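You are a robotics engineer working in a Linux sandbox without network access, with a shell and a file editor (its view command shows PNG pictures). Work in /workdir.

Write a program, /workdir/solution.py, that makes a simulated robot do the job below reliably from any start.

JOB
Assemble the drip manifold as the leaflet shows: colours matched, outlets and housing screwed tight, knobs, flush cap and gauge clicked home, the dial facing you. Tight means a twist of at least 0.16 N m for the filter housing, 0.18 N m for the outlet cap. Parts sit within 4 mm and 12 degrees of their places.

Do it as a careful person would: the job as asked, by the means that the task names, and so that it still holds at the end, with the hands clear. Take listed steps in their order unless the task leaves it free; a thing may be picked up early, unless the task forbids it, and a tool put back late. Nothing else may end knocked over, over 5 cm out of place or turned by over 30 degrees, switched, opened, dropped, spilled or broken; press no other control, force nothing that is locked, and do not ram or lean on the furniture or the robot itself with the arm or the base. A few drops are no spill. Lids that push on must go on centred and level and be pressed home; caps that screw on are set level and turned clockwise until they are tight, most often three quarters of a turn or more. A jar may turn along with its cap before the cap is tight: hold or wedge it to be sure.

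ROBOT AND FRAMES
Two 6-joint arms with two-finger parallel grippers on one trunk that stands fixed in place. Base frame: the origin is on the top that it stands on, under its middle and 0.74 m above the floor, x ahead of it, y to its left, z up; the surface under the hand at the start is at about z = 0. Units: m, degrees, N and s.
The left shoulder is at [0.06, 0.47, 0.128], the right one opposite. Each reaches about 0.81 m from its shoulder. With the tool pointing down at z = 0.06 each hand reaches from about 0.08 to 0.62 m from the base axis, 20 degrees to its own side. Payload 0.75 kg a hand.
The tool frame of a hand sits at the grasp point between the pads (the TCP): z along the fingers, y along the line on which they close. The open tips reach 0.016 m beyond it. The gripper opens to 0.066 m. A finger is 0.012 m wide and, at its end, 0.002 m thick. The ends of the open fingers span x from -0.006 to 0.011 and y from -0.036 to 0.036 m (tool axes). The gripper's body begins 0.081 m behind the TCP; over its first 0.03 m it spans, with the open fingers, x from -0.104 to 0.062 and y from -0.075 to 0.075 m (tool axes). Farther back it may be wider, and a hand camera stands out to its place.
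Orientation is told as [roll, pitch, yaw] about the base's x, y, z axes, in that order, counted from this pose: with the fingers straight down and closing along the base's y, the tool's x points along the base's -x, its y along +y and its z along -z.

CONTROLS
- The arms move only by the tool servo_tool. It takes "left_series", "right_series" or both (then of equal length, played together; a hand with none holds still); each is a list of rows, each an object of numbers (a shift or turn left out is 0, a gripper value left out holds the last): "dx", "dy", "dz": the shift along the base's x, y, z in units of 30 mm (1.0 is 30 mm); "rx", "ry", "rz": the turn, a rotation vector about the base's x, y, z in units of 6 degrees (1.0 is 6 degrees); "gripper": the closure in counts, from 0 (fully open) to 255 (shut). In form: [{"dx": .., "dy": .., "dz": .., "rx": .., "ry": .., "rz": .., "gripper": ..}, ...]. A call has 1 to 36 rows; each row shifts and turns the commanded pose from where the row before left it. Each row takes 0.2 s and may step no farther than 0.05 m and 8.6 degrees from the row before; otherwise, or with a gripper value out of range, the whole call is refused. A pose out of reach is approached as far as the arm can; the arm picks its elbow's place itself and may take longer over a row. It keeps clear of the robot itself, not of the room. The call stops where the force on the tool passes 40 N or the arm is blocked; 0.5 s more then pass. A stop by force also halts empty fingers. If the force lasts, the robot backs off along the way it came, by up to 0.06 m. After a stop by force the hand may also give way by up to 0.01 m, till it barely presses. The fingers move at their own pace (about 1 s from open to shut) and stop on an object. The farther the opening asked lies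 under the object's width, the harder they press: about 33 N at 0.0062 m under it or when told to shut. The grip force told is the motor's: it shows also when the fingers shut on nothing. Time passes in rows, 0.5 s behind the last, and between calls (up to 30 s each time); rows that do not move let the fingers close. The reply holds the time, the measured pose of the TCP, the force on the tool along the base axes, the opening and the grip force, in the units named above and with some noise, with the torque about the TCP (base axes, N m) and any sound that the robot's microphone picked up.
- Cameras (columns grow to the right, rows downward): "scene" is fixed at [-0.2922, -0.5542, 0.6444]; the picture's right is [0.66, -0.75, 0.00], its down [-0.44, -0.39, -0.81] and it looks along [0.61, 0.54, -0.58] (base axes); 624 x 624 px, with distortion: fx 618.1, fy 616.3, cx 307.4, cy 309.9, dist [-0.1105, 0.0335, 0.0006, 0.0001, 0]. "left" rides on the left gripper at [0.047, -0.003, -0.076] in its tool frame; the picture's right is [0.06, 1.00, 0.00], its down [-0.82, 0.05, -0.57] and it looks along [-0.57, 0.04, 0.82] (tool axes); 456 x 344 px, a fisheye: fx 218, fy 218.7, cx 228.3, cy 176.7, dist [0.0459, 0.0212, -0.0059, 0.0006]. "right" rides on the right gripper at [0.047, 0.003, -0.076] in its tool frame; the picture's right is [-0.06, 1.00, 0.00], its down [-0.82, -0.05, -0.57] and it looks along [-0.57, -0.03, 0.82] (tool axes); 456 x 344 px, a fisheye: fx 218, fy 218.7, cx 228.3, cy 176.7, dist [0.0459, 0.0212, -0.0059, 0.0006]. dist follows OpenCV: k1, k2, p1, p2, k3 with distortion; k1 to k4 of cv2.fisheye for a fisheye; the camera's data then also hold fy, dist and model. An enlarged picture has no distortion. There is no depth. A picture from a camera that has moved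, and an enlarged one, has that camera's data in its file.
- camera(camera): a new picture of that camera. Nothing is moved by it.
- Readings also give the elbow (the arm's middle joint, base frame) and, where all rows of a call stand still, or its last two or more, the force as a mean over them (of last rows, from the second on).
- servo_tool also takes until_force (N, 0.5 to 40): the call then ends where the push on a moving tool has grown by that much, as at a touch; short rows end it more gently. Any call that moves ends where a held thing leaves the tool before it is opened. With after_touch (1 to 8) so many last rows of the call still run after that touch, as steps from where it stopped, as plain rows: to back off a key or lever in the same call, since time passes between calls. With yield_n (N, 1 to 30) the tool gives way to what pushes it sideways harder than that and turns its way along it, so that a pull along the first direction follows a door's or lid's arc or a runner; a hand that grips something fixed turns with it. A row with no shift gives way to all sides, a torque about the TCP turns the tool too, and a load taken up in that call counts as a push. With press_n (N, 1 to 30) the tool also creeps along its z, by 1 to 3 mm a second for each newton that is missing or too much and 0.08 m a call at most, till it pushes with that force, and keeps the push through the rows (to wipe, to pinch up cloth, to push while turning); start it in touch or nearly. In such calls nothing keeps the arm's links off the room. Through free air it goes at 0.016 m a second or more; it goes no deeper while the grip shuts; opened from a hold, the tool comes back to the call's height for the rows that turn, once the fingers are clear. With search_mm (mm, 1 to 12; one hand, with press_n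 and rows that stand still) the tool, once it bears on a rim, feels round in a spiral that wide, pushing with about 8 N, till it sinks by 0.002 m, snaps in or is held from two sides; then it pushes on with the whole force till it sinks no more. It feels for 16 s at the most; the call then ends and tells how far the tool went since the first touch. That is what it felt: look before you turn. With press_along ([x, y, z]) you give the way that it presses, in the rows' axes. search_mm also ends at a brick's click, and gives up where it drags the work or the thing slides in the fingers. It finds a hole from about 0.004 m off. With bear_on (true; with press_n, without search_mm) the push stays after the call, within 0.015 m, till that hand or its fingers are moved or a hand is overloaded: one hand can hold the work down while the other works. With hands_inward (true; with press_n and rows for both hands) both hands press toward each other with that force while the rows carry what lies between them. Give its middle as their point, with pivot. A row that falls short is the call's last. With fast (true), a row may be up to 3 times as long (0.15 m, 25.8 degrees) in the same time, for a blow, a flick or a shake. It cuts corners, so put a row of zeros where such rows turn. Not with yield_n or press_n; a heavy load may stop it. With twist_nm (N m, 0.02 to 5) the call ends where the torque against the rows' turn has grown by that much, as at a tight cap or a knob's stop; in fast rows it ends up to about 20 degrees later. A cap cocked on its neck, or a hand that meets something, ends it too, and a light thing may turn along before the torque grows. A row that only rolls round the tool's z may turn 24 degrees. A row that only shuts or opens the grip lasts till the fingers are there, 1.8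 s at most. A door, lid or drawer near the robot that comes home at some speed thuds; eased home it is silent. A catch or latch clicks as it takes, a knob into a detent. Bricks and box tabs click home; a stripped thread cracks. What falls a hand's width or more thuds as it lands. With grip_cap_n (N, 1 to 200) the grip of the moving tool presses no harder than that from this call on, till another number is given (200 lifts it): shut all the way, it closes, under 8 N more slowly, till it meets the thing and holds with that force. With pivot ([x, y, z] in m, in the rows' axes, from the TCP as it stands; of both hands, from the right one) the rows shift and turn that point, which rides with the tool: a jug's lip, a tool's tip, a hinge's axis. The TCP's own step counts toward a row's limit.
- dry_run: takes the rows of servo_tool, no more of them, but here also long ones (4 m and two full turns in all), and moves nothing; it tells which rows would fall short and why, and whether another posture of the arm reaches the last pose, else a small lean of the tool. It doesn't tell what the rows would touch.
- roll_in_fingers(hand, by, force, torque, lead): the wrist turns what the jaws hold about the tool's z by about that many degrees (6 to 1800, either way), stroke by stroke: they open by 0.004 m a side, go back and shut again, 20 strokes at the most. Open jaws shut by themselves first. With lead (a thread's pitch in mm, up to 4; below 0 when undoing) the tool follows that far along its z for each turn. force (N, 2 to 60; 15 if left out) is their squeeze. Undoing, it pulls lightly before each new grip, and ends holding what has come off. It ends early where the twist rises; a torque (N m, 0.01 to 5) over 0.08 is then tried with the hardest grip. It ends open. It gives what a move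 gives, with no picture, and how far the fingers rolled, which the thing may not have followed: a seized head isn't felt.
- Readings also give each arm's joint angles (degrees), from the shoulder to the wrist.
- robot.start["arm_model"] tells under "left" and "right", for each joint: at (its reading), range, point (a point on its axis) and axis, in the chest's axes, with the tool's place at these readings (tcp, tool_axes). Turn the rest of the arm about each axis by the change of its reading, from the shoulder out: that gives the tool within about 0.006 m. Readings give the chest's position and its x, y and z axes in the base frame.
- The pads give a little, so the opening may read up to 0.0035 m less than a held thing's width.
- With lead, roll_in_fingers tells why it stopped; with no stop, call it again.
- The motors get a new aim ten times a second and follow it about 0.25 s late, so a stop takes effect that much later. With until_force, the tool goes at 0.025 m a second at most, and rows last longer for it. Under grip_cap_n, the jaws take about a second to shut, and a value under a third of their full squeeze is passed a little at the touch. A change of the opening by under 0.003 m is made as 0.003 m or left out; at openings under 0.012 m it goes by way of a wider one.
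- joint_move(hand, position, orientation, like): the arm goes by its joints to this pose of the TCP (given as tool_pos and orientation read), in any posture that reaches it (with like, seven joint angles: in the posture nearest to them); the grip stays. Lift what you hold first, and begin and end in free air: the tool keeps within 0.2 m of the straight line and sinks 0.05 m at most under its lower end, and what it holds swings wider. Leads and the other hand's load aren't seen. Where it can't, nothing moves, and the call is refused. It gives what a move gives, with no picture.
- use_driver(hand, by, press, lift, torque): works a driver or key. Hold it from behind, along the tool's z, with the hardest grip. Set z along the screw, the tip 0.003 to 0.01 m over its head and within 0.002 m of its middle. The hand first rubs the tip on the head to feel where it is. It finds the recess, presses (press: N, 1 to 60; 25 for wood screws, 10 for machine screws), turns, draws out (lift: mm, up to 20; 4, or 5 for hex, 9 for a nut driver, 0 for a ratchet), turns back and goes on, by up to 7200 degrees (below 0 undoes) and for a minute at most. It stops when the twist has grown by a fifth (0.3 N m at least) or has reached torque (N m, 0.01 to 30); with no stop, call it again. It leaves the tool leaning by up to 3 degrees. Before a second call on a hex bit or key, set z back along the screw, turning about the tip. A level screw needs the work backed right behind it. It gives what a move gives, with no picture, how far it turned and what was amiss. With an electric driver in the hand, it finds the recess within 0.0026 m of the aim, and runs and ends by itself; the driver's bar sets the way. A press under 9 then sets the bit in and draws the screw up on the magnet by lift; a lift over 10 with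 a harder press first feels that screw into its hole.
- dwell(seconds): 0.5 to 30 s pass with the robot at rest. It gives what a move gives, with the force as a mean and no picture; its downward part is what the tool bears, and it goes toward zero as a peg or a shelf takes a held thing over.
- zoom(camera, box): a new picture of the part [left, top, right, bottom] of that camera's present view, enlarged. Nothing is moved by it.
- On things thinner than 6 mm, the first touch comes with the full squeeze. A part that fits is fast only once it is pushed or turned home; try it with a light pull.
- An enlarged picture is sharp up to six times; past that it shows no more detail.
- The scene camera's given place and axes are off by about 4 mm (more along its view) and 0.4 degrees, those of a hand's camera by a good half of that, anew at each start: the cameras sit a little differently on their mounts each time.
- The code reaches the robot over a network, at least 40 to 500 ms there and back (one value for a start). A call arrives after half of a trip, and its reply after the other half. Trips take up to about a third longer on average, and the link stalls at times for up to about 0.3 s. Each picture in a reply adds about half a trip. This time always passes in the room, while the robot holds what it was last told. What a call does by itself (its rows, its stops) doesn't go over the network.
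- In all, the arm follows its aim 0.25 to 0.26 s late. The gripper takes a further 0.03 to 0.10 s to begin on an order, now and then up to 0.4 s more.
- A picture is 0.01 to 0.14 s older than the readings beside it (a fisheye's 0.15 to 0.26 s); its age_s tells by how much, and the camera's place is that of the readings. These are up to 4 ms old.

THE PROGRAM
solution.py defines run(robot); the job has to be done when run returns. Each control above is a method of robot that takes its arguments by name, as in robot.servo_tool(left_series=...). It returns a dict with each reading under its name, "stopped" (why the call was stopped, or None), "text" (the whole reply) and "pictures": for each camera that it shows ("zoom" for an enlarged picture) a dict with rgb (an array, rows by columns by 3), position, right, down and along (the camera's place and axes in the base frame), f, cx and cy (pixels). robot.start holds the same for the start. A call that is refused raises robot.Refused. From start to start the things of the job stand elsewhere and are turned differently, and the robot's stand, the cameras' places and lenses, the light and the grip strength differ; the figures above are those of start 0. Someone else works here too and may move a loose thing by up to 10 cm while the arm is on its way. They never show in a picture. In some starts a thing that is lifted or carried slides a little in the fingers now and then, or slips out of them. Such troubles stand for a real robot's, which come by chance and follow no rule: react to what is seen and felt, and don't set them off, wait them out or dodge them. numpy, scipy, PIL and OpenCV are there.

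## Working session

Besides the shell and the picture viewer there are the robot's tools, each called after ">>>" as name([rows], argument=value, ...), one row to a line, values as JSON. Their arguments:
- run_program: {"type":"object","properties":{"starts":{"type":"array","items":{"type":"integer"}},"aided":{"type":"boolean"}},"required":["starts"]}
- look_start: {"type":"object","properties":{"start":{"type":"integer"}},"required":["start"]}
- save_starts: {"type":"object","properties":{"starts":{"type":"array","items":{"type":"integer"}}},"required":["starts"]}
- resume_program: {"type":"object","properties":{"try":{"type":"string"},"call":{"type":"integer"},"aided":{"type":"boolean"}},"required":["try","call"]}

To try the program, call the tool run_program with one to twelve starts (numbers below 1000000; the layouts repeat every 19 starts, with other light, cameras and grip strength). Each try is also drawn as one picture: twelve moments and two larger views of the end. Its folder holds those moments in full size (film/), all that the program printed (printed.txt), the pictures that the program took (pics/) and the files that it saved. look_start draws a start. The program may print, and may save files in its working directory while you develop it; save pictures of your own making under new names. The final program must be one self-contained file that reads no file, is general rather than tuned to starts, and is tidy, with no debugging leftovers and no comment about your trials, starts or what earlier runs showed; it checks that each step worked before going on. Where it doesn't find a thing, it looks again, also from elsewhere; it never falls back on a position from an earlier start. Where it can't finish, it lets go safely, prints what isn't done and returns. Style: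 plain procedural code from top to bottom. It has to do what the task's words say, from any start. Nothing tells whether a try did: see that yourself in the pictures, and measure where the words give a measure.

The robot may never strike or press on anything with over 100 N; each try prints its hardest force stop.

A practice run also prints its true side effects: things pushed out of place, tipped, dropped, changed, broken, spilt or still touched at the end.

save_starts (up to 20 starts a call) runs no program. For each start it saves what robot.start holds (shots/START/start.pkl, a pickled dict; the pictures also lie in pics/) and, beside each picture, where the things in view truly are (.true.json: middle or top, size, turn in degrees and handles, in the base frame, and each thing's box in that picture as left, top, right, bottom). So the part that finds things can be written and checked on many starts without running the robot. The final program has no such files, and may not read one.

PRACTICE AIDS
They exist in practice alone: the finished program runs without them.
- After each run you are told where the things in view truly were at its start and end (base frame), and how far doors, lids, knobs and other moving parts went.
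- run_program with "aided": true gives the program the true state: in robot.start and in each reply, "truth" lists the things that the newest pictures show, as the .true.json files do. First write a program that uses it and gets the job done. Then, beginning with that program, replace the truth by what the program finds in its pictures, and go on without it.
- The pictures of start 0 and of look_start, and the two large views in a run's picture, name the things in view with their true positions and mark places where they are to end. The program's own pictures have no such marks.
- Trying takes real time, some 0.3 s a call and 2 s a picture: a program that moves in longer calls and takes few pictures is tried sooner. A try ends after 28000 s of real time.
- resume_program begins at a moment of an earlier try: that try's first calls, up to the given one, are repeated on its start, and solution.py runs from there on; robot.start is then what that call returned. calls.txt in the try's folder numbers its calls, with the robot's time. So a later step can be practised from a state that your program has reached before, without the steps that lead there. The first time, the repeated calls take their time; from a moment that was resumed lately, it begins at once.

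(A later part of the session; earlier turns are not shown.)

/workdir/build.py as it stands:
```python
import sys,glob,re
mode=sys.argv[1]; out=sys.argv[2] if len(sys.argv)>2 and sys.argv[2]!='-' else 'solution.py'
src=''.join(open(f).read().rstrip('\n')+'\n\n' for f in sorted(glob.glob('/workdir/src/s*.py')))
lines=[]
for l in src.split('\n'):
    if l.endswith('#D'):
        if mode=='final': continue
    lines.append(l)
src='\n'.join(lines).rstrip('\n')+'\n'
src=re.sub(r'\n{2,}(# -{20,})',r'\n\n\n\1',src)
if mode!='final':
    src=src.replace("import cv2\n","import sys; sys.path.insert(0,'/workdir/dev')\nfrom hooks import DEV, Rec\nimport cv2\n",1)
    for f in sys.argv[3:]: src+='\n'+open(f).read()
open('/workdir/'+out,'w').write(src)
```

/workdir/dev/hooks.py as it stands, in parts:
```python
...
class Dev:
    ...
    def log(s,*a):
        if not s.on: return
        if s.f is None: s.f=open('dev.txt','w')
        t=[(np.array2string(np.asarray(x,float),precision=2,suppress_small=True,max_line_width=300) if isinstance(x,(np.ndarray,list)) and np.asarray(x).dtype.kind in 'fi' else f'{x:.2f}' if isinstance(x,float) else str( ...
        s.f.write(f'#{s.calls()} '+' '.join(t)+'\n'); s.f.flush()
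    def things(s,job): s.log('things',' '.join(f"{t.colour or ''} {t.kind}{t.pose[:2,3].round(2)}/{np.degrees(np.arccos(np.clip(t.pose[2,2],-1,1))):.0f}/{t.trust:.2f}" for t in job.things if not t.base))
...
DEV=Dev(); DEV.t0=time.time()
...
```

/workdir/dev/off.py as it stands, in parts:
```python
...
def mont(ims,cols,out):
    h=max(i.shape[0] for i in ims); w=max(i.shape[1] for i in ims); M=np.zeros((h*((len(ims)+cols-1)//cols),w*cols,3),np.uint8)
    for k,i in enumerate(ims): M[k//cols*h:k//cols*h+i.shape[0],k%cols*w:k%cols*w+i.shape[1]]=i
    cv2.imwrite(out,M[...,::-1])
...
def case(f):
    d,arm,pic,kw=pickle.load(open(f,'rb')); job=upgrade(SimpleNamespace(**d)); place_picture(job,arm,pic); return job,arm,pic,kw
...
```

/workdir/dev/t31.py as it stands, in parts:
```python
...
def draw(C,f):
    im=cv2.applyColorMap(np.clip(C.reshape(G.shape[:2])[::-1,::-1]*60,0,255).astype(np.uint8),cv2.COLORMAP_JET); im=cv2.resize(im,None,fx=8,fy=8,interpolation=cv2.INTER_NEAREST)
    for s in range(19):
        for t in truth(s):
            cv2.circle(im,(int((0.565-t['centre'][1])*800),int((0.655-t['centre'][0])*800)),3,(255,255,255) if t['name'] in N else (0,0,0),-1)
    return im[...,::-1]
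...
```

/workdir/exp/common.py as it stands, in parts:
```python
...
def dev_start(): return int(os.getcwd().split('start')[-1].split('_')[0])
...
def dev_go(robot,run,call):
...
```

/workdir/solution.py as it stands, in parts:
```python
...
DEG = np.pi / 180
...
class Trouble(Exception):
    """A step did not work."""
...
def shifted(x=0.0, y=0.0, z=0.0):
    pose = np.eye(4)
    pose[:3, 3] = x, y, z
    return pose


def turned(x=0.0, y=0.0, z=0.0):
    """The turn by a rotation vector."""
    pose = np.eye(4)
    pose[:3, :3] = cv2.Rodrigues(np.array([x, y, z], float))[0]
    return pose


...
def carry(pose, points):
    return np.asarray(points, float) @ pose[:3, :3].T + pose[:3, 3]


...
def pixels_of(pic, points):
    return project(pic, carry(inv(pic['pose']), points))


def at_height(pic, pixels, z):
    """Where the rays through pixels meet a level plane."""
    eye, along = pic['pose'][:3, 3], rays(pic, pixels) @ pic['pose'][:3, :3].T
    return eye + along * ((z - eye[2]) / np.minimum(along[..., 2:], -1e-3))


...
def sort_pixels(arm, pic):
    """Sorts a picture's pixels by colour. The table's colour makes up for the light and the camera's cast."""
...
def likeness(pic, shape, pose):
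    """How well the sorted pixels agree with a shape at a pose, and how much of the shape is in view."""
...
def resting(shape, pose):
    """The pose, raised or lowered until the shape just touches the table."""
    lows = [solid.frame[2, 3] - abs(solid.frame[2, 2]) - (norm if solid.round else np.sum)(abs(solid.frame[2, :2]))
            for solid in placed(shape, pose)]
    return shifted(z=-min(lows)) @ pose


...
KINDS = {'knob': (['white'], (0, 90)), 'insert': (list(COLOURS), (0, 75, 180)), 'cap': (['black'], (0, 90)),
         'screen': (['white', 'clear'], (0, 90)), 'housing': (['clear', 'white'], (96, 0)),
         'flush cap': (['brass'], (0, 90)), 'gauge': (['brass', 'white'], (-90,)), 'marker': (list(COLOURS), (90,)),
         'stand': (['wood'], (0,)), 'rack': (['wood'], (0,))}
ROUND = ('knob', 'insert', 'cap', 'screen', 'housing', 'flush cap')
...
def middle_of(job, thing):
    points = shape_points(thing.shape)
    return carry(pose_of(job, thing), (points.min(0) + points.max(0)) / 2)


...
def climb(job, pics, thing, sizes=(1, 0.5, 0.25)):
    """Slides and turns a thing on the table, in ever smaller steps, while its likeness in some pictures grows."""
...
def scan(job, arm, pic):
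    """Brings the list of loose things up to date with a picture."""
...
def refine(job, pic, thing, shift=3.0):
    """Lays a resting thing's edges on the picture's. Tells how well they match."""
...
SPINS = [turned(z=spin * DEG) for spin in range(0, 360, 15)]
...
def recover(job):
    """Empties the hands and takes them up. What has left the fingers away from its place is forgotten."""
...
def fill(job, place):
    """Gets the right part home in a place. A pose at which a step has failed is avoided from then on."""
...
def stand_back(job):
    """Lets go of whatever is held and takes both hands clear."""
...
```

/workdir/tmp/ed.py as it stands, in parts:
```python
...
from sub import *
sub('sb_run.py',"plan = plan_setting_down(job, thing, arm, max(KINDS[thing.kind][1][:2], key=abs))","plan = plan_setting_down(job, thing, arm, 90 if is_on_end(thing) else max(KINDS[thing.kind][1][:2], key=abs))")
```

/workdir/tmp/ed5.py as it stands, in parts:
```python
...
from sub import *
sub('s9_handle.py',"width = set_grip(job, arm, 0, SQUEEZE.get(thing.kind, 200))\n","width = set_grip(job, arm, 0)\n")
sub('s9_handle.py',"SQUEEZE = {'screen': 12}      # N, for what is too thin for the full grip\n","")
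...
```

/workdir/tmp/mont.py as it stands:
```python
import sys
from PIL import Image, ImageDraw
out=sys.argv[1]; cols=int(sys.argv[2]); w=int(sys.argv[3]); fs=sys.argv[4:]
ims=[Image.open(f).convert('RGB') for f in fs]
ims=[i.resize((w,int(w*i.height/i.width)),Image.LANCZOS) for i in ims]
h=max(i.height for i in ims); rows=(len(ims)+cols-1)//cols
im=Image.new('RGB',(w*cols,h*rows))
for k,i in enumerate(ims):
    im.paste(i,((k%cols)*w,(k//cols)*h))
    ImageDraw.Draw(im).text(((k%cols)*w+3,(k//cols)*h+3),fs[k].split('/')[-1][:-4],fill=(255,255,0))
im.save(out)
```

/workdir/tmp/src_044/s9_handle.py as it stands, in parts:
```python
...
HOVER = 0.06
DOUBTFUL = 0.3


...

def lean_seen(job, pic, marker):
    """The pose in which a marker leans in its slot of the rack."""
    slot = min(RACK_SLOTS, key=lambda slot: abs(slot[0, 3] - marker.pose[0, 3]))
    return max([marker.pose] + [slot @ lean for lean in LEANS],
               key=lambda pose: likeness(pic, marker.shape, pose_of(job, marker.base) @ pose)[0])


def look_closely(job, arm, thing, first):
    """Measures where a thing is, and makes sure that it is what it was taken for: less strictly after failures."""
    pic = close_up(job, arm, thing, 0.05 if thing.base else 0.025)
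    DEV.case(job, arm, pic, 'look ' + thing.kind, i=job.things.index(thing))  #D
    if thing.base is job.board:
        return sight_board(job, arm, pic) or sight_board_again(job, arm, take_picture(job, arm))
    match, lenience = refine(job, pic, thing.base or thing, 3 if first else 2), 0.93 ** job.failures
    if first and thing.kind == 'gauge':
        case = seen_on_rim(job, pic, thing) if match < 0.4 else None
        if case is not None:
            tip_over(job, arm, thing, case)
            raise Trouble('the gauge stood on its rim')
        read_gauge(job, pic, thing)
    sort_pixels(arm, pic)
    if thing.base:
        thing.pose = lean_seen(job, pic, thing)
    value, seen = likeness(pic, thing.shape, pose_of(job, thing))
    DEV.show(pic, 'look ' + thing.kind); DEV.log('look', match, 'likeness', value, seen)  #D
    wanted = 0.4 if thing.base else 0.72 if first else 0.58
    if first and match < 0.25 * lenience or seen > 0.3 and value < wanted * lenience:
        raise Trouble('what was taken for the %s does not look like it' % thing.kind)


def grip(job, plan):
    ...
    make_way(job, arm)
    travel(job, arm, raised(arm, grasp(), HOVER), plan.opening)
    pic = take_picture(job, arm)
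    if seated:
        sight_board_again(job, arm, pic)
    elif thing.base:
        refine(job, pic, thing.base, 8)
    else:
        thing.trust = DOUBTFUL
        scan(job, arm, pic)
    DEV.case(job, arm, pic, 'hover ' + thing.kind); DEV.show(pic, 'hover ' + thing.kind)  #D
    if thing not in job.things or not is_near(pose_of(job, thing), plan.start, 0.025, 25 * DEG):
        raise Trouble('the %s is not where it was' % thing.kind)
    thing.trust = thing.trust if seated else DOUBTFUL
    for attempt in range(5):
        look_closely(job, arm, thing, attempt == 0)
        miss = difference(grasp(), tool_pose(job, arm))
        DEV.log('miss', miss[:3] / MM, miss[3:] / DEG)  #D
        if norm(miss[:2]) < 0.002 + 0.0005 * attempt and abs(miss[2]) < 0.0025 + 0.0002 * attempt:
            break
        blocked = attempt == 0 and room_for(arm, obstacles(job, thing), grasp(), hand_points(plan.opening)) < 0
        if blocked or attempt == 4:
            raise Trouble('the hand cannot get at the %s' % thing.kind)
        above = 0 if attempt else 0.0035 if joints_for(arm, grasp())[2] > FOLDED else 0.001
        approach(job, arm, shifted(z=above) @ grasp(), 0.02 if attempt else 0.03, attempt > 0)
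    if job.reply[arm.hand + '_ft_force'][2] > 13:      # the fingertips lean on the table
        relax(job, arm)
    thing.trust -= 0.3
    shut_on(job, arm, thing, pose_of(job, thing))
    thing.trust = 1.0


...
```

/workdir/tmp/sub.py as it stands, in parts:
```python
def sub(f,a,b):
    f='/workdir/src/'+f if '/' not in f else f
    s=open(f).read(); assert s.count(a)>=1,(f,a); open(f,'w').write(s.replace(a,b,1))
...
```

View /workdir/tmp/m.png

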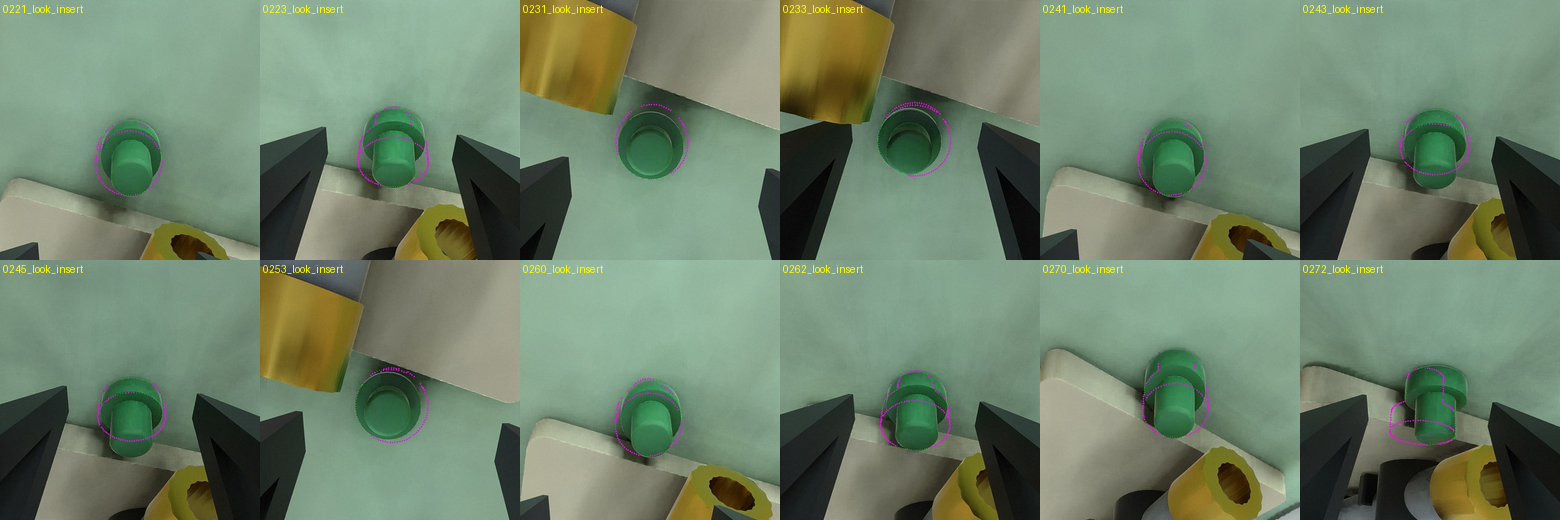

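```bash
cd /workdir; grep -v "things\|board \|CHECKP\|miss \[" runs/045_start116/dev.txt | sed -n '/DROP housing/,/over housing/p' | cut -c1-130 | head -34; echo; grep -v "things\|board \|CHECKP\|miss \[" runs/045_start120/dev.txt | sed -n '/DROP gauge/,/DROP marker/p' | cut -c1-130 | head -30; python tmp/mont.py tmp/m.png 6 260 $(ls runs/045_start116/ov/*_housing* | grep "look\|hover" | sed -n '4,15p') $(ls runs/045_start120/ov/*_gauge* | grep "look\|hover" | sed -n '4,9p')
```

```text
#901 DROP housing
#904 TROUBLE the housing left the fingers
#914 TAKE None housing left [0.53 0.35 0.03] cost 23.64 tilts 43.50 52.50 room 12.00 t 1732.20
#916 TROUBLE the housing is not where it was
#918 TAKE None housing left [0.48 0.33 0.03] cost 29.91 tilts 38.77 60.00 room 12.00 t 1743.00
#921 look 0.09 likeness 0.34 1.00
#921 TROUBLE what was taken for the housing does not look like it
#931 TAKE None housing left [0.53 0.35 0.03] cost 25.68 tilts 43.50 52.50 room 12.00 t 1767.70
#933 TROUBLE the housing is not where it was
#935 TAKE None housing left [0.53 0.31 0.03] cost 30.12 tilts 45.69 52.50 room 12.00 t 1778.50
#938 TROUBLE the housing is not where it was
#940 TAKE None housing left [0.51 0.29 0.03] cost 25.69 tilts 43.50 52.50 room 12.00 t 1794.30
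#943 look 0.22 likeness 0.53 1.00
#945 look 0.21 likeness 0.39 1.00
#945 TROUBLE what was taken for the housing does not look like it
#955 TAKE None housing left [0.53 0.35 0.03] cost 29.12 tilts 51.00 45.00 room 12.00 t 1820.60
#957 TROUBLE the housing is not where it was
#959 TAKE None housing left [0.52 0.32 0.03] cost 30.08 tilts 45.69 52.50 room 12.00 t 1827.70
#963 look 0.26 likeness 0.54 1.00
#965 look 0.11 likeness 0.22 1.00
#965 TROUBLE what was taken for the housing does not look like it
#976 TAKE None housing left [0.49 0.28 0.03] cost 23.33 tilts 43.50 52.50 room 12.00 t 1862.90
#979 look 0.91 likeness 0.95 1.00
#981 look 0.77 likeness 0.96 1.00
#982 shut t 1871.70 F [3.   0.02 4.7 ] T [ 0.11  0.04 -0.03] open 44.20 32.70
#984 in hand [-0.51  0.32 -0.16 -0.25 -0.21 -0.41] match 0.73 126
#986 in hand [-0.44  0.33  0.08 -0.26 -0.21 -0.4 ] match 0.68 83
#988 down [-0.26  4.57  2.24] t 1884.90 F [ 6.8 -0.3 10.9] T [ 0.27  0.03 -0.06] open 44.20 32.60
#991 TAKE None housing left [0.48 0.28 0.  ] cost 0.52 tilts 0.00 0.00 room 12.00 t 1888.40
#994 look 0.81 likeness 0.92 1.00
#996 look 0.75 likeness 0.91 0.99
#997 shut t 1898.70 F [ 3.16 -1.48  7.31] T [0.08 0.48 0.02] open 44.90 32.60
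#999 in hand [ 0.65  0.4  -1.43  0.08  0.05  0.27] match 0.70 94
#1003 in hand [ 0.56  0.4  -1.29  0.07  0.16  0.27] match 0.70 159

#805 DROP gauge
#808 TROUBLE the gauge left the fingers
#820 gone flush cap [0.16 0.25 0.  ]
#820 TAKE None gauge left [0.11 0.27 0.01] cost 24.43 tilts 37.50 52.50 room 7.05 t 1612.10
#822 TROUBLE the gauge is not where it was
#824 TAKE None gauge left [0.17 0.23 0.01] cost 2.05 tilts 0.00 0.00 room 12.00 t 1625.30
#826 TROUBLE the gauge is not where it was
#828 TAKE None gauge left [0.16 0.24 0.01] cost 14.70 tilts 15.00 15.00 room 12.00 t 1637.80
#830 TROUBLE the gauge is not where it was
#832 TAKE None gauge left [0.16 0.23 0.01] cost 5.06 tilts 0.00 0.00 room 12.00 t 1656.20
#835 on rim? 0.47 110
#838 TROUBLE the gauge stood on its rim
#854 gone flush cap [0.15 0.25 0.  ]
#868 gone knob [ 0.12  0.3  -0.  ]
#872 gone flush cap [0.15 0.25 0.  ]
#877 gone knob [ 0.12  0.25 -0.  ]
#905 TROUBLE no gauge is to be seen
#916 gone knob [ 0.15  0.28 -0.  ]
#916 gone flush cap [0.14 0.25 0.01]
#924 gone knob [ 0.15  0.31 -0.  ]
#924 gone knob [ 0.12  0.3  -0.  ]
#924 TAKE None gauge left [0.09 0.24 0.01] cost 26.20 tilts 45.00 45.00 room 9.91 t 1825.20
#927 on rim? 0.46 103
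#930 TROUBLE the gauge stood on its rim
#934 TAKE None gauge left [0.14 0.23 0.01] cost 1.01 tilts 0.00 0.00 room 12.00 t 1852.00
#937 gauge flipped False
#937 look 0.90 likeness 0.99 1.00
#939 look 0.95 likeness 0.97 1.00
#941 look 0.93 likeness 0.98 1.00
#942 shut t 1868.10 F [ 0.4  -0.45  8.79] T [0.29 0.13 0.02] open 42.80 33.00
```

View /workdir/tmp/m.png

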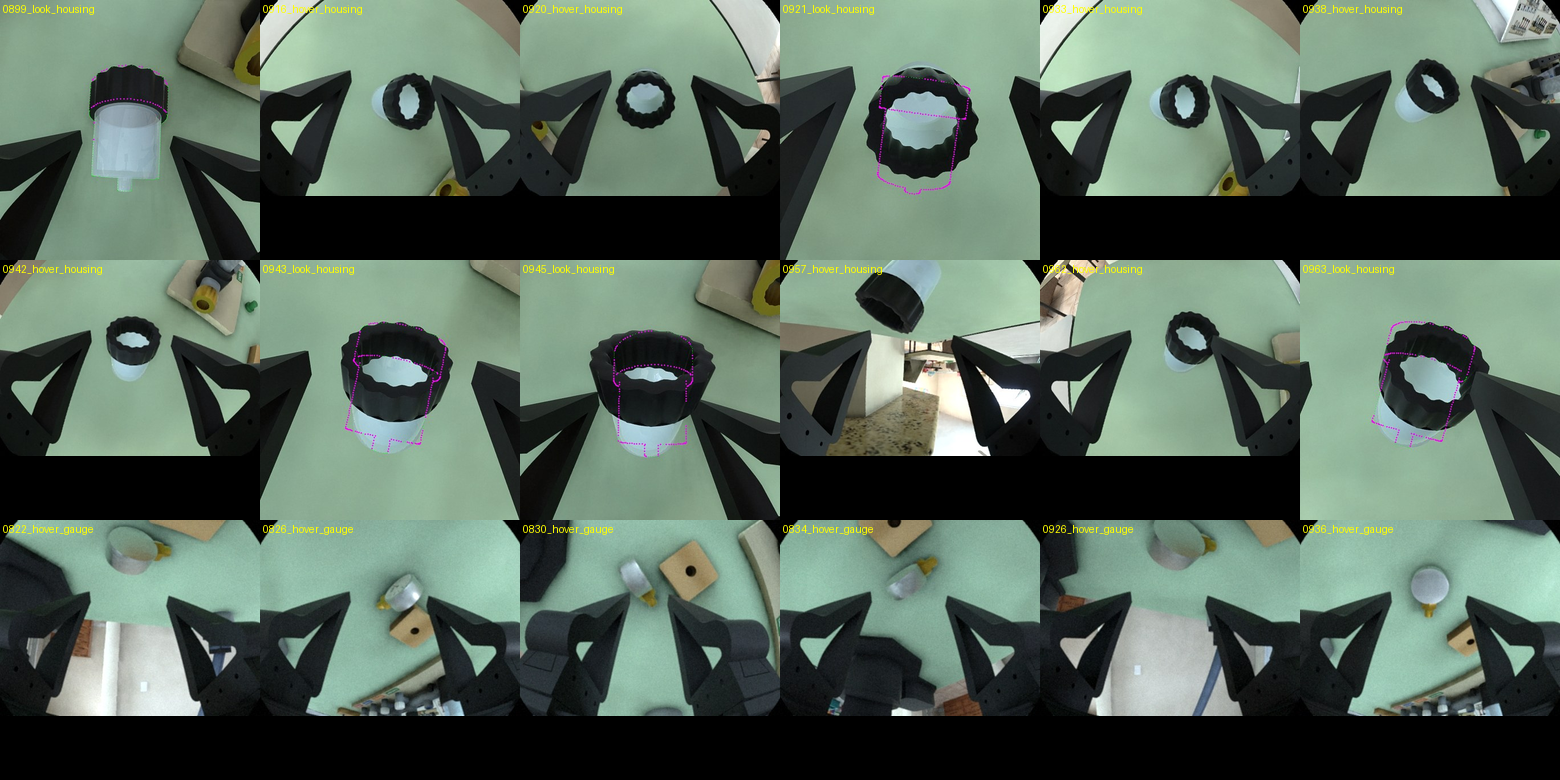

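```bash
cd /workdir; cat dev/off.py | head -40; cat > dev/t76.py <<'E'
import sys,glob,time; sys.path.insert(0,'/workdir/dev')
from off import *
import off
S=off.S if hasattr(off,'S') else None
E
ls runs/043_start92/cases | head -50 | tr '\n' ' ' | cut -c1-600
```

```text
import sys; sys.path.insert(0,'/workdir'); sys.path.insert(0,'/workdir/dev')
import pickle, json, glob, time, os
from solution import *
DEV.Solid=Solid; DEV.Record=Record; from types import SimpleNamespace
np.set_printoptions(precision=2,suppress=True,linewidth=220)
def truth(s):
    T={}
    for f in glob.glob(f'/workdir/shots/{s%19}/pics/*.true.json'):
        for t in json.load(open(f))['things']: T[(t['name'],tuple(t['centre']))]=t
    return list(T.values())
class Fake:
    def camera(s,camera): return {'pictures':{camera:s.pic}}
def newjob(start):
    job=SimpleNamespace(robot=Fake(),reply=start,arms=[new_arm(start,h) for h in HANDS],errors=np.zeros(45),things=[])
    job.doubt=np.diag(np.r_[.02,.02,.05,ARM_DOUBT,ARM_DOUBT]**2); job.manifold=manifold_shape(list(COLOURS)); return job
def trueboard(s):
    m=[t for t in truth(s) if t['name']=='drip manifold'][0]
    return shifted(*m['centre'])@turned(z=(m['yaw']+90)*DEG)@shifted(.012,.022,-.039)
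def mont(ims,cols,out):
    h=max(i.shape[0] for i in ims); w=max(i.shape[1] for i in ims); M=np.zeros((h*((len(ims)+cols-1)//cols),w*cols,3),np.uint8)
    for k,i in enumerate(ims): M[k//cols*h:k//cols*h+i.shape[0],k%cols*w:k%cols*w+i.shape[1]]=i
    cv2.imwrite(out,M[...,::-1])
def edge_of_mask(im,pic):
    e=cv2.morphologyEx(pic['hidden'].astype(np.uint8),cv2.MORPH_GRADIENT,np.ones((2,2),np.uint8))>0; im[e]=(255,255,0); return im
def case(f):
    d,arm,pic,kw=pickle.load(open(f,'rb')); job=upgrade(SimpleNamespace(**d)); place_picture(job,arm,pic); return job,arm,pic,kw
def verbose(): DEV.log=lambda *a: print(*[np.round(x,2) if isinstance(x,(float,np.ndarray)) else x for x in a])
def sortim(sorts):
    pal=np.array(list(PALETTE.values())+[(0,0,0),(255,0,255)],float); pal[SORTS.index('white')]=(200,200,200)
    return np.clip(pal[sorts]*1.3,0,255).astype(np.uint8)
0003_view.pkl 0005_view.pkl 0007_view.pkl 0009_view.pkl 0011_view.pkl 0013_view.pkl 0015_view.pkl 0017_view.pkl 0019_view.pkl 0021_view.pkl 0023_view.pkl 0025_view.pkl 0027_view.pkl 0030_view.pkl 0032_view.pkl 0034_view.pkl 0036_view.pkl 0038_view.pkl 0040_view.pkl 0042_view.pkl 0044_view.pkl 0046_view.pkl 0048_view.pkl 0050_view.pkl 0052_view.pkl 0054_view.pkl 0056_markers.pkl 0058_hover_knob.pkl 0059_look_knob.pkl 0061_look_knob.pkl 0064_hand_knob.pkl 0066_board.pkl 0068_hand_knob.pkl 0072_hand_knob.pkl 0079_check_knob.pkl 0091_hover_knob.pkl 0092_look_knob.pkl 0094_look_knob.pkl 0096_look_k
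```

```bash
cd /workdir; python - <<'E'
import sys; sys.path.insert(0,'/workdir/tmp')
from sub import sub
sub('s9_handle.py','''def lean_seen(job, pic, marker):''','''def rests_otherwise(job, pic, thing):
    """From afar, a round part looks alike however it rests. Corrects its pose if another way fits clearly better."""
    def fitted(pose):
        thing.pose = pose
        climb(job, [pic], thing)
        return refine(job, pic, thing) + likeness(pic, thing.shape, thing.pose)[0], thing.pose

    known, middle = thing.pose, carry(inv(thing.pose), middle_of(job, thing))
    pixel, options = pixels_of(pic, carry(known, middle)), []
    for tilt in KINDS[thing.kind][1] + (180,) * (thing.kind == 'housing'):
        poses = [resting(thing.shape, spin @ turned(y=tilt * DEG)) for spin in SPINS[::2 if tilt % 180 else 24]]
        spot = at_height(pic, pixel, carry(poses[0], middle)[2])
        poses = [shifted(*spot - carry(pose, middle)) @ pose for pose in poses]
        options += map(fitted, sorted(poses, key=lambda pose: -likeness(pic, thing.shape, pose)[0])[:3])
    (best, pose), so_far = max(options, key=lambda option: option[0]), fitted(known)[0]
    other = best > max(so_far + 0.15, 1.3) and abs(pose[2, 2] - known[2, 2]) > 0.5
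    DEV.log('rest', so_far, [option[0] for option in options], pose[2, 2], other)  #D
    thing.pose = pose if other else known
    return other


def lean_seen(job, pic, marker):''')
E
python build.py dev solution.py exp/common.py
cat > dev/t76.py <<'E'
import sys; sys.path.insert(0,'/workdir/dev')
from off import *
out=[]
DEV.log=lambda *a: out.append(a) if a[0]=='rest' else None
for d in sys.argv[2:]:
    fs=sorted(glob.glob(f'/workdir/runs/{d}/cases/*.pkl'))
    for a,f in zip(fs,fs[1:]):
        kind=f.split('/')[-1][10:-4].replace('_',' ')
        if '_look_' not in f or not ('_hover_' in a or '_board' in a) or kind not in ROUND: continue
        job,arm,pic,kw=case(f); t=job.things[kw['i']]
        if t.base: continue
        m=refine(job,pic,t,3)
        if m>float(sys.argv[1]): continue
        sort_pixels(arm,pic); c=t.pose[2,2]; t0=time.time(); r=rests_otherwise(job,pic,t); o=out[-1]
        print(d,f.split('/')[-1][:4],t.colour or '',kind,f'm {m:.2f} cos {c:.1f} so_far {o[1]:.2f} best {max(o[2]):.2f} cos {o[3]:.1f}','OTHER' if r else '',f'{time.time()-t0:.1f}s')
E
python dev/t76.py 0.55 045_start116 045_start117 045_start118 045_start119 045_start120 045_start121 045_start122 045_start123 2>&1 | cut -c5-
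```

```text
start116 0105  knob m 0.52 cos 1.0 so_far 1.46 best 1.45 cos 1.0  0.3s
start116 0135  knob m 0.55 cos 1.0 so_far 1.50 best 1.45 cos 1.0  0.3s
start116 0173  knob m 0.37 cos 1.0 so_far 1.26 best 1.29 cos 1.0  0.2s
start116 0220 green insert m 0.35 cos 1.0 so_far 1.21 best 1.54 cos -1.0 OTHER 0.4s
start116 0234 green insert m 0.31 cos 1.0 so_far 1.11 best 1.87 cos -1.0 OTHER 0.3s
start116 0245 green insert m 0.29 cos 1.0 so_far 1.09 best 1.54 cos -1.0 OTHER 0.4s
start116 0261 green insert m 0.34 cos 1.0 so_far 1.15 best 1.57 cos -1.0 OTHER 0.4s
start116 0275 green insert m 0.26 cos 1.0 so_far 1.07 best 1.85 cos -1.0 OTHER 0.3s
start116 0287 green insert m 0.32 cos 1.0 so_far 1.14 best 1.92 cos -1.0 OTHER 0.3s
start116 0921  housing m 0.09 cos -0.1 so_far 0.50 best 1.19 cos -1.0  0.4s
start116 0943  housing m 0.22 cos -0.1 so_far 0.76 best 0.95 cos -1.0  0.4s
start116 0963  housing m 0.26 cos -0.1 so_far 0.79 best 0.85 cos -1.0  0.4s
start117 0060  knob m 0.45 cos 1.0 so_far 1.38 best 1.31 cos 1.0  0.3s
start117 0074  knob m 0.39 cos 1.0 so_far 1.33 best 1.33 cos 1.0  0.3s
start117 0106  knob m 0.50 cos 1.0 so_far 1.43 best 1.45 cos 1.0  0.3s
start117 0137  knob m 0.44 cos 1.0 so_far 1.35 best 1.30 cos 1.0  0.3s
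start117 0165  knob m 0.55 cos 1.0 so_far 1.50 best 1.52 cos 1.0  0.3s
start117 0231 green insert m 0.25 cos 1.0 so_far 1.10 best 1.37 cos -1.0 OTHER 0.4s
start117 0243 green insert m 0.19 cos 1.0 so_far 1.08 best 1.45 cos -1.0 OTHER 0.4s
start117 0252 green insert m 0.27 cos 1.0 so_far 1.09 best 1.39 cos -1.0 OTHER 0.4s
start117 0264 green insert m 0.25 cos 1.0 so_far 1.06 best 1.99 cos -1.0 OTHER 0.3s
start117 0302 green insert m 0.53 cos 0.3 so_far 1.53 best 1.51 cos 0.3  0.3s
start118 0075  knob m 0.49 cos 1.0 so_far 1.46 best 1.42 cos 1.0  0.2s
start118 0114  knob m 0.52 cos 1.0 so_far 1.46 best 1.37 cos 1.0  0.2s
start118 0147  knob m 0.48 cos 1.0 so_far 1.43 best 1.40 cos 1.0  0.2s
start118 0221 green insert m 0.28 cos 1.0 so_far 1.12 best 1.59 cos -1.0 OTHER 0.4s
start118 0231 green insert m 0.28 cos 1.0 so_far 1.03 best 1.78 cos -1.0 OTHER 0.3s
start118 0241 green insert m 0.23 cos 1.0 so_far 1.06 best 1.55 cos -1.0 OTHER 0.4s
start118 0253 green insert m 0.30 cos 1.0 so_far 1.10 best 1.77 cos -1.0 OTHER 0.3s
start118 0260 green insert m 0.26 cos 1.0 so_far 1.14 best 1.46 cos -1.0 OTHER 0.4s
start118 0270 green insert m 0.21 cos 1.0 so_far 1.01 best 1.56 cos -1.0 OTHER 0.3s
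start118 0280 green insert m 0.17 cos 1.0 so_far 1.01 best 1.55 cos -1.0 OTHER 0.3s
start118 0290 green insert m 0.28 cos 1.0 so_far 1.01 best 1.81 cos -1.0 OTHER 0.3s
start118 0298 green insert m 0.20 cos 1.0 so_far 0.99 best 1.59 cos -1.0 OTHER 0.3s
start118 0308 green insert m 0.31 cos 1.0 so_far 1.08 best 1.91 cos -1.0 OTHER 0.3s
start118 0315 green insert m 0.18 cos 1.0 so_far 1.02 best 1.55 cos -1.0 OTHER 0.3s
start118 0327 green insert m 0.27 cos 1.0 so_far 0.97 best 1.58 cos -1.0 OTHER 0.3s
start118 0337 green insert m 0.30 cos 1.0 so_far 1.12 best 1.95 cos -1.0 OTHER 0.3s
start119 0060  knob m 0.50 cos 1.0 so_far 1.41 best 1.38 cos 1.0  0.2s
start119 0072  knob m 0.43 cos 1.0 so_far 1.37 best 1.36 cos 1.0  0.2s
start119 0132  knob m 0.52 cos 1.0 so_far 1.51 best 1.46 cos 1.0  0.2s
start119 0162  knob m 0.43 cos 1.0 so_far 1.38 best 1.35 cos 1.0  0.2s
start120 0060  knob m 0.37 cos 1.0 so_far 1.25 best 1.35 cos 1.0  0.2s
start120 0103  knob m 0.50 cos 1.0 so_far 1.41 best 1.40 cos 1.0  0.2s
start120 0132  knob m 0.53 cos 1.0 so_far 1.47 best 1.45 cos 1.0  0.2s
start120 0162  knob m 0.48 cos 1.0 so_far 1.37 best 1.39 cos 1.0  0.2s
start121 0060  knob m 0.52 cos 1.0 so_far 1.48 best 1.43 cos 1.0  0.2s
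start121 0072  knob m 0.49 cos 1.0 so_far 1.44 best 1.41 cos 1.0  0.2s
start121 0102  knob m 0.51 cos 1.0 so_far 1.40 best 1.42 cos 1.0  0.2s
start121 0135  knob m 0.41 cos 1.0 so_far 1.38 best 1.26 cos 1.0  0.2s
start121 0165  knob m 0.41 cos 1.0 so_far 1.39 best 1.39 cos 1.0  0.2s
start121 0614  cap m 0.28 cos 1.0 so_far 1.09 best 1.19 cos -0.0  0.3s
start121 0684  cap m 0.26 cos 1.0 so_far 1.11 best 1.15 cos -0.0  0.3s
start121 0694  cap m 0.24 cos 1.0 so_far 1.09 best 1.11 cos 1.0  0.3s
start121 0706  cap m 0.25 cos 1.0 so_far 1.06 best 1.12 cos -0.0  0.3s
start121 0718  cap m 0.21 cos 1.0 so_far 1.10 best 1.09 cos 0.0  0.3s
start121 0777  cap m 0.24 cos 1.0 so_far 1.05 best 1.76 cos 0.0 OTHER 0.3s
start121 0800  cap m 0.20 cos 1.0 so_far 0.91 best 0.92 cos 0.0  0.3s
start121 0862  cap m 0.30 cos 1.0 so_far 1.05 best 1.59 cos -0.0 OTHER 0.3s
start121 0923  cap m 0.19 cos 1.0 so_far 0.92 best 1.63 cos -0.0 OTHER 0.3s
start121 0984  cap m 0.20 cos 1.0 so_far 1.04 best 1.08 cos 0.0  0.3s
start122 0072  knob m 0.36 cos 1.0 so_far 1.27 best 1.28 cos 1.0  0.2s
start122 0102  knob m 0.49 cos 1.0 so_far 1.44 best 1.40 cos 1.0  0.2s
start122 0132  knob m 0.54 cos 1.0 so_far 1.49 best 1.47 cos 1.0  0.2s
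start122 0179  knob m 0.40 cos 1.0 so_far 1.38 best 1.32 cos 1.0  0.2s
start122 0994  flush cap m 0.26 cos 1.0 so_far 1.02 best 1.90 cos -0.0 OTHER 0.2s
start123 0075  knob m 0.53 cos 1.0 so_far 1.39 best 1.39 cos 1.0  0.2s
start123 0105  knob m 0.53 cos 1.0 so_far 1.43 best 1.43 cos 1.0  0.3s
start123 0135  knob m 0.46 cos 1.0 so_far 1.33 best 1.37 cos 1.0  0.2s
start123 0242 green insert m 0.31 cos 1.0 so_far 1.13 best 1.13 cos 1.0  0.4s
```

```bash
cd /workdir; python - <<'E'
import sys; sys.path.insert(0,'/workdir/tmp')
from sub import sub
sub('s9_handle.py','''        poses = [shifted(*spot - carry(pose, middle)) @ pose for pose in poses]
        options += map(fitted, sorted(poses, key=lambda pose: -likeness(pic, thing.shape, pose)[0])[:3])
''','''        options += [fitted(shifted(*spot - carry(pose, middle)) @ pose) for pose in poses]
''')
E
python build.py dev solution.py exp/common.py
cat > dev/t77.py <<'E'
import sys; sys.path.insert(0,'/workdir/dev')
from off import *
out=[]; ims=[]
DEV.log=lambda *a: out.append(a) if a[0]=='rest' else None
for d,ns in (('045_start121','614 684 694 706 718 777 800 984'),('045_start123','242'),('045_start116','921 943 963')):
    for n in ns.split():
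        f=glob.glob(f'/workdir/runs/{d}/cases/{int(n):04d}_look*')[0]
        job,arm,pic,kw=case(f); t=job.things[kw['i']]; m=refine(job,pic,t,3)
        sort_pixels(arm,pic); c=t.pose[2,2]; t0=time.time(); r=rests_otherwise(job,pic,t); o=out[-1]
        print(d,n,t.kind,f'm {m:.2f} cos {c:.1f} so_far {o[1]:.2f} best {max(o[2]):.2f} cos {o[3]:.1f}','OTHER' if r else '',f'{time.time()-t0:.1f}s')
        pic.pop('_ovs',0); refine(job,pic,t); ims.append(cv2.resize(DEV.draw(pic),(260,260),interpolation=cv2.INTER_AREA))
mont(ims,6,'/workdir/tmp/m.png')
E
python dev/t77.py
```

```text
045_start121 614 cap m 0.28 cos 1.0 so_far 1.09 best 1.19 cos -0.0  0.8s
045_start121 684 cap m 0.26 cos 1.0 so_far 1.11 best 1.69 cos 0.0 OTHER 0.9s
045_start121 694 cap m 0.24 cos 1.0 so_far 1.09 best 1.61 cos 0.0 OTHER 0.9s
045_start121 706 cap m 0.25 cos 1.0 so_far 1.06 best 1.72 cos 0.0 OTHER 0.9s
045_start121 718 cap m 0.21 cos 1.0 so_far 1.10 best 1.70 cos 0.0 OTHER 0.9s
045_start121 777 cap m 0.24 cos 1.0 so_far 1.05 best 1.77 cos 0.0 OTHER 0.9s
045_start121 800 cap m 0.20 cos 1.0 so_far 0.91 best 1.63 cos -0.0 OTHER 0.9s
045_start121 984 cap m 0.20 cos 1.0 so_far 1.04 best 1.49 cos -0.0 OTHER 0.9s
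045_start123 242 insert m 0.31 cos 1.0 so_far 1.13 best 1.81 cos 0.3 OTHER 0.9s
045_start116 921 housing m 0.09 cos -0.1 so_far 0.50 best 1.19 cos -1.0  1.0s
045_start116 943 housing m 0.22 cos -0.1 so_far 0.76 best 0.95 cos -1.0  1.1s
045_start116 963 housing m 0.26 cos -0.1 so_far 0.79 best 0.85 cos -0.1  1.0s
```

View /workdir/tmp/m.png

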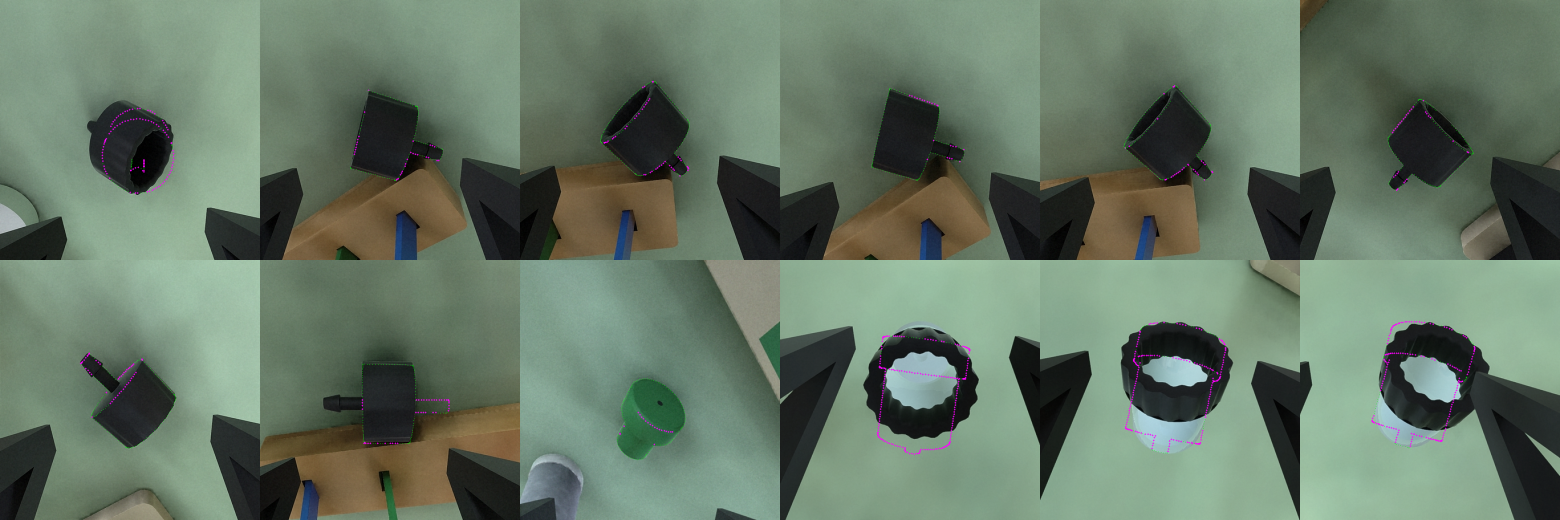

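```bash
cd /workdir; python - <<'E'
import sys; sys.path.insert(0,'/workdir/tmp')
from sub import sub
sub('s9_handle.py',"KINDS[thing.kind][1] + (180,) * (thing.kind == 'housing'):","KINDS[thing.kind][1]:")
sub('s9_handle.py',"        climb(job, [pic], thing)\n        return refine","        climb(job, [pic], thing, (2, 1, 0.5, 0.25))\n        return refine")
sub('s9_handle.py','''    sort_pixels(arm, pic)
    if thing.base:
        thing.pose = lean_seen(job, pic, thing)
''','''    sort_pixels(arm, pic)
    if first and thing.kind in ROUND and match < 0.45 and rests_otherwise(job, pic, thing):
        thing.trust = SURE
        raise Trouble('the %s does not rest as it seemed to' % thing.kind)
    if thing.base:
        thing.pose = lean_seen(job, pic, thing)
''')
sub('s9_handle.py','''        thing.trust = DOUBTFUL
        scan(job, arm, pic)
''','''        thing.trust = SURE if thing.trust == SURE else DOUBTFUL
        scan(job, arm, pic)
''')
sub('s9_handle.py','DOUBTFUL = 0.3\n','DOUBTFUL, SURE = 0.3, 2.0      # trust in a pose that any new finding replaces, and in one that none does\n')
sub('sb_run.py',"        thing.trust -= 0.3\n        raise Trouble('there is no way","        thing.trust = min(thing.trust, 1) - 0.3\n        raise Trouble('there is no way")
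E
python build.py dev solution.py exp/common.py; python dev/t77.py | head -9
(python dev/t76.py 0.5 $(cd runs; ls -d 043_* | head -6) $(cd runs; ls -d 041_* | head -6) > tmp/a.txt 2>&1 &
python dev/t76.py 0.5 $(cd runs; ls -d 043_* | tail -6) $(cd runs; ls -d 041_* | tail -6) > tmp/b.txt 2>&1; wait); cat tmp/a.txt tmp/b.txt > tmp/c.txt; wc -l < tmp/c.txt; grep -v "knob" tmp/c.txt | cut -c1-110; echo; grep knob tmp/c.txt | grep -v "cos 1.0 .*cos 1.0" | cut -c1-110
```

```text
045_start121 614 cap m 0.28 cos 1.0 so_far 1.09 best 1.09 cos 1.0  0.9s
045_start121 684 cap m 0.26 cos 1.0 so_far 1.11 best 1.08 cos 1.0  1.0s
045_start121 694 cap m 0.24 cos 1.0 so_far 1.09 best 1.35 cos -0.0 OTHER 1.0s
045_start121 706 cap m 0.25 cos 1.0 so_far 1.06 best 1.37 cos -0.0 OTHER 1.0s
045_start121 718 cap m 0.21 cos 1.0 so_far 1.10 best 1.42 cos -0.0 OTHER 1.1s
045_start121 777 cap m 0.24 cos 1.0 so_far 1.05 best 1.75 cos 0.0 OTHER 1.0s
045_start121 800 cap m 0.20 cos 1.0 so_far 0.91 best 1.63 cos -0.0 OTHER 1.0s
045_start121 984 cap m 0.20 cos 1.0 so_far 1.04 best 1.49 cos -0.0 OTHER 1.0s
045_start123 242 insert m 0.31 cos 1.0 so_far 1.13 best 1.81 cos 0.3 OTHER 1.1s
68
041_start83 0369  cap m 0.00 cos 1.0 so_far 0.00 best 0.00 cos 1.0  0.9s

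041_start76 0155  knob m 0.00 cos 1.0 so_far 0.00 best 0.01 cos 0.0  0.8s
041_start76 0160  knob m 0.29 cos 1.0 so_far 1.23 best 1.27 cos -0.0  0.8s
```

```bash
cd /workdir; python - <<'E'
import sys; sys.path.insert(0,'/workdir/tmp')
from sub import sub
sub('s9_handle.py',"        climb(job, [pic], thing, (2, 1, 0.5, 0.25))\n        return refine","        climb(job, [pic], thing)\n        return refine")
E
python build.py dev solution.py exp/common.py
(python dev/t76.py 0.5 $(cd runs; ls -d 043_* | head -6) $(cd runs; ls -d 041_* | head -6) > tmp/a.txt 2>&1 &
python dev/t76.py 0.5 $(cd runs; ls -d 043_* | tail -6) $(cd runs; ls -d 041_* | tail -6) > tmp/b.txt 2>&1; wait); cat tmp/a.txt tmp/b.txt | grep -c OTHER
for s in 116 118 123; do grep -A3 "DROP insert" runs/045_start$s/dev.txt | grep CHECK; done; grep "DROP cap\|TROUBLE\|STEP" runs/045_start121/dev.txt | sed -n '/DROP cap/,$p' | head -9
cat > exp/e18.py <<'E'
def run(robot):
    call={116:None,118:214,123:235,121:None}
    call=int(open('/workdir/tmp/call%d'%dev_start()).read())
    job=dev_go(robot,45,call); recover(job)
    place=next(p for p in job.places if not p.done)
    try: fill(job,place)
    except Trouble as t: print('Giving up',t)
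    stand_back(job); print(place.kind,place.done)
E
```

```text
0
#209 CHECKPOINT trouble t 376 cpu 32
#214 CHECKPOINT trouble t 425 cpu 32
#235 CHECKPOINT trouble t 438 cpu 41
#351 DROP cap
#354 TROUBLE the cap left the fingers
#461 CHECKPOINT STEP 9 cap t 957 cpu 49
#544 CHECKPOINT STEP 10 cap t 1171 cpu 52
#611 CHECKPOINT STEP 11 cap t 1362 cpu 56
#659 TROUBLE the cap left the fingers
#669 TROUBLE the fingers did not get hold of the cap
#677 TROUBLE the fingers did not get hold of the cap
#687 TROUBLE the fingers did not get hold of the cap
```

```bash
cd /workdir; cat > exp/e18.py <<'E'
def run(robot):
    job=dev_go(robot,45,{116:209,118:214,123:235,121:611}[dev_start()]); recover(job)
    place=next(p for p in job.places if not p.done)
    try: fill(job,place)
    except Trouble as t: print('Giving up',t)
    stand_back(job); print(place.kind,place.done)
E
python build.py dev solution.py exp/common.py exp/e18.py
```

```text
(no output)
```

>>> resume_program(try="045_start118", call=214)

```text
start 118: the program ran to its end; ended at 554 s after 67 calls; force stops 0; side effects: none; picture: runs/046_start118/film.png
truly, at the start (base frame, m): drip manifold middle [0.434, -0.014, 0.039], turned -90.0 degrees; filter screen middle [0.472, 0.343, 0.029], turned 84.0 degrees; flow insert middle [0.361, 0.244, 0.013], turned 173.0 degrees; line marker middle [0.369, -0.366, 0.056], turned -103.0 degrees; flow insert middle [0.238, -0.027, 0.013], turned -17.0 degrees; line marker middle [0.458, -0.386, 0.056], turned -103.0 degrees; flow insert middle [0.321, -0.23, 0.013], turned 59.0 degrees; line marker middle [0.324, -0.356, 0.056], turned -103.0 degrees; flow insert middle [0.074, 0.057, 0.013], turned -135.0 degrees; line marker middle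 [0.414, -0.376, 0.056], turned -103.0 degrees; filter housing middle [0.359, 0.35, 0.025], turned -20.0 degrees; flush cap middle [0.499, 0.249, 0.008], turned -115.0 degrees; pressure gauge middle [0.192, 0.283, 0.01], turned 55.0 degrees; outlet cap middle [0.298, 0.07, 0.021], turned -132.0 degrees; valve knob middle [0.286, -0.001, 0.008], turned 25.0 degrees; outlet cap middle [0.234, 0.034, 0.021], turned -86.0 degrees
truly, at the end (base frame, m): drip manifold middle [0.434, -0.014, 0.039], turned -90.0 degrees; filter screen middle [0.472, 0.343, 0.029], turned 84.0 degrees; flow insert middle [0.445, 0.009, 0.075], turned 30.0 degrees; line marker middle [0.369, -0.366, 0.056], turned -103.0 degrees; flow insert middle [0.238, -0.027, 0.013], turned -17.0 degrees; line marker middle [0.458, -0.386, 0.056], turned -103.0 degrees; flow insert middle [0.321, -0.23, 0.013], turned 59.0 degrees; line marker middle [0.324, -0.356, 0.056], turned -103.0 degrees; flow insert middle [0.074, 0.057, 0.013], turned -135.0 degrees; line marker middle [0.414, -0.376, 0.056], turned -103.0 degrees; filter housing middle [0.359, 0.35, 0.025], turned -20.0 degrees; flush cap middle [0.499, 0.249, 0.008], turned -115.0 degrees; pressure gauge middle [0.192, 0.283, 0.01], turned 55.0 degrees; outlet cap middle [0.298, 0.07, 0.021], turned -132.0 degrees; valve knob middle [0.4, -0.184, 0.054], turned -22.0 degrees; outlet cap middle [0.234, 0.034, 0.021], turned -86.0 degrees
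the insert does not rest as it seemed to; trying again
insert True
```

>>> resume_program(try="045_start123", call=235)

```text
start 123: the program ran to its end; ended at 490 s after 55 calls; force stops 0; side effects: none; picture: runs/047_start123/film.png
truly, at the start (base frame, m): drip manifold middle [0.434, -0.014, 0.039], turned -90.0 degrees; filter screen middle [0.264, 0.038, 0.029], turned -149.0 degrees; flow insert middle [0.274, -0.022, 0.013], turned 84.0 degrees; line marker middle [0.363, -0.331, 0.056], turned -94.0 degrees; flow insert middle [0.106, 0.194, 0.013], turned 8.0 degrees; line marker middle [0.455, -0.338, 0.056], turned -94.0 degrees; flow insert middle [0.218, -0.345, 0.013], turned -93.0 degrees; line marker middle [0.317, -0.328, 0.056], turned -94.0 degrees; flow insert middle [0.207, 0.295, 0.013], turned -5.0 degrees; line marker middle [0.409, -0.334, 0.056], turned -94.0 degrees; filter housing middle [0.381, 0.282, 0.025], turned -108.0 degrees; flush cap middle [0.219, 0.118, 0.008], turned 83.0 degrees; pressure gauge middle [0.497, 0.283, 0.01], turned 106.0 degrees; outlet cap middle [0.216, -0.074, 0.021], turned -87.0 degrees; valve knob middle [0.268, 0.093, 0.008], turned 45.0 degrees; outlet cap middle [0.417, 0.368, 0.021], turned 44.0 degrees
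truly, at the end (base frame, m): drip manifold middle [0.434, -0.014, 0.039], turned -90.0 degrees; filter screen middle [0.264, 0.038, 0.029], turned -149.0 degrees; flow insert middle [0.444, 0.008, 0.075], turned 166.0 degrees; line marker middle [0.363, -0.331, 0.056], turned -94.0 degrees; flow insert middle [0.106, 0.194, 0.013], turned 8.0 degrees; line marker middle [0.455, -0.338, 0.056], turned -94.0 degrees; flow insert middle [0.218, -0.345, 0.013], turned -93.0 degrees; line marker middle [0.317, -0.328, 0.056], turned -94.0 degrees; flow insert middle [0.207, 0.295, 0.013], turned -5.0 degrees; filter housing middle [0.381, 0.282, 0.025], turned -108.0 degrees; flush cap middle [0.219, 0.118, 0.008], turned 83.0 degrees; pressure gauge middle [0.497, 0.283, 0.01], turned 106.0 degrees; outlet cap middle [0.216, -0.074, 0.021], turned -87.0 degrees; valve knob middle [0.4, -0.184, 0.054], turned -37.0 degrees; outlet cap middle [0.417, 0.368, 0.021], turned 44.0 degrees; valve knob middle [0.4, -0.056, 0.054], turned -172.0 degrees
the insert does not rest as it seemed to; trying again
insert True
```

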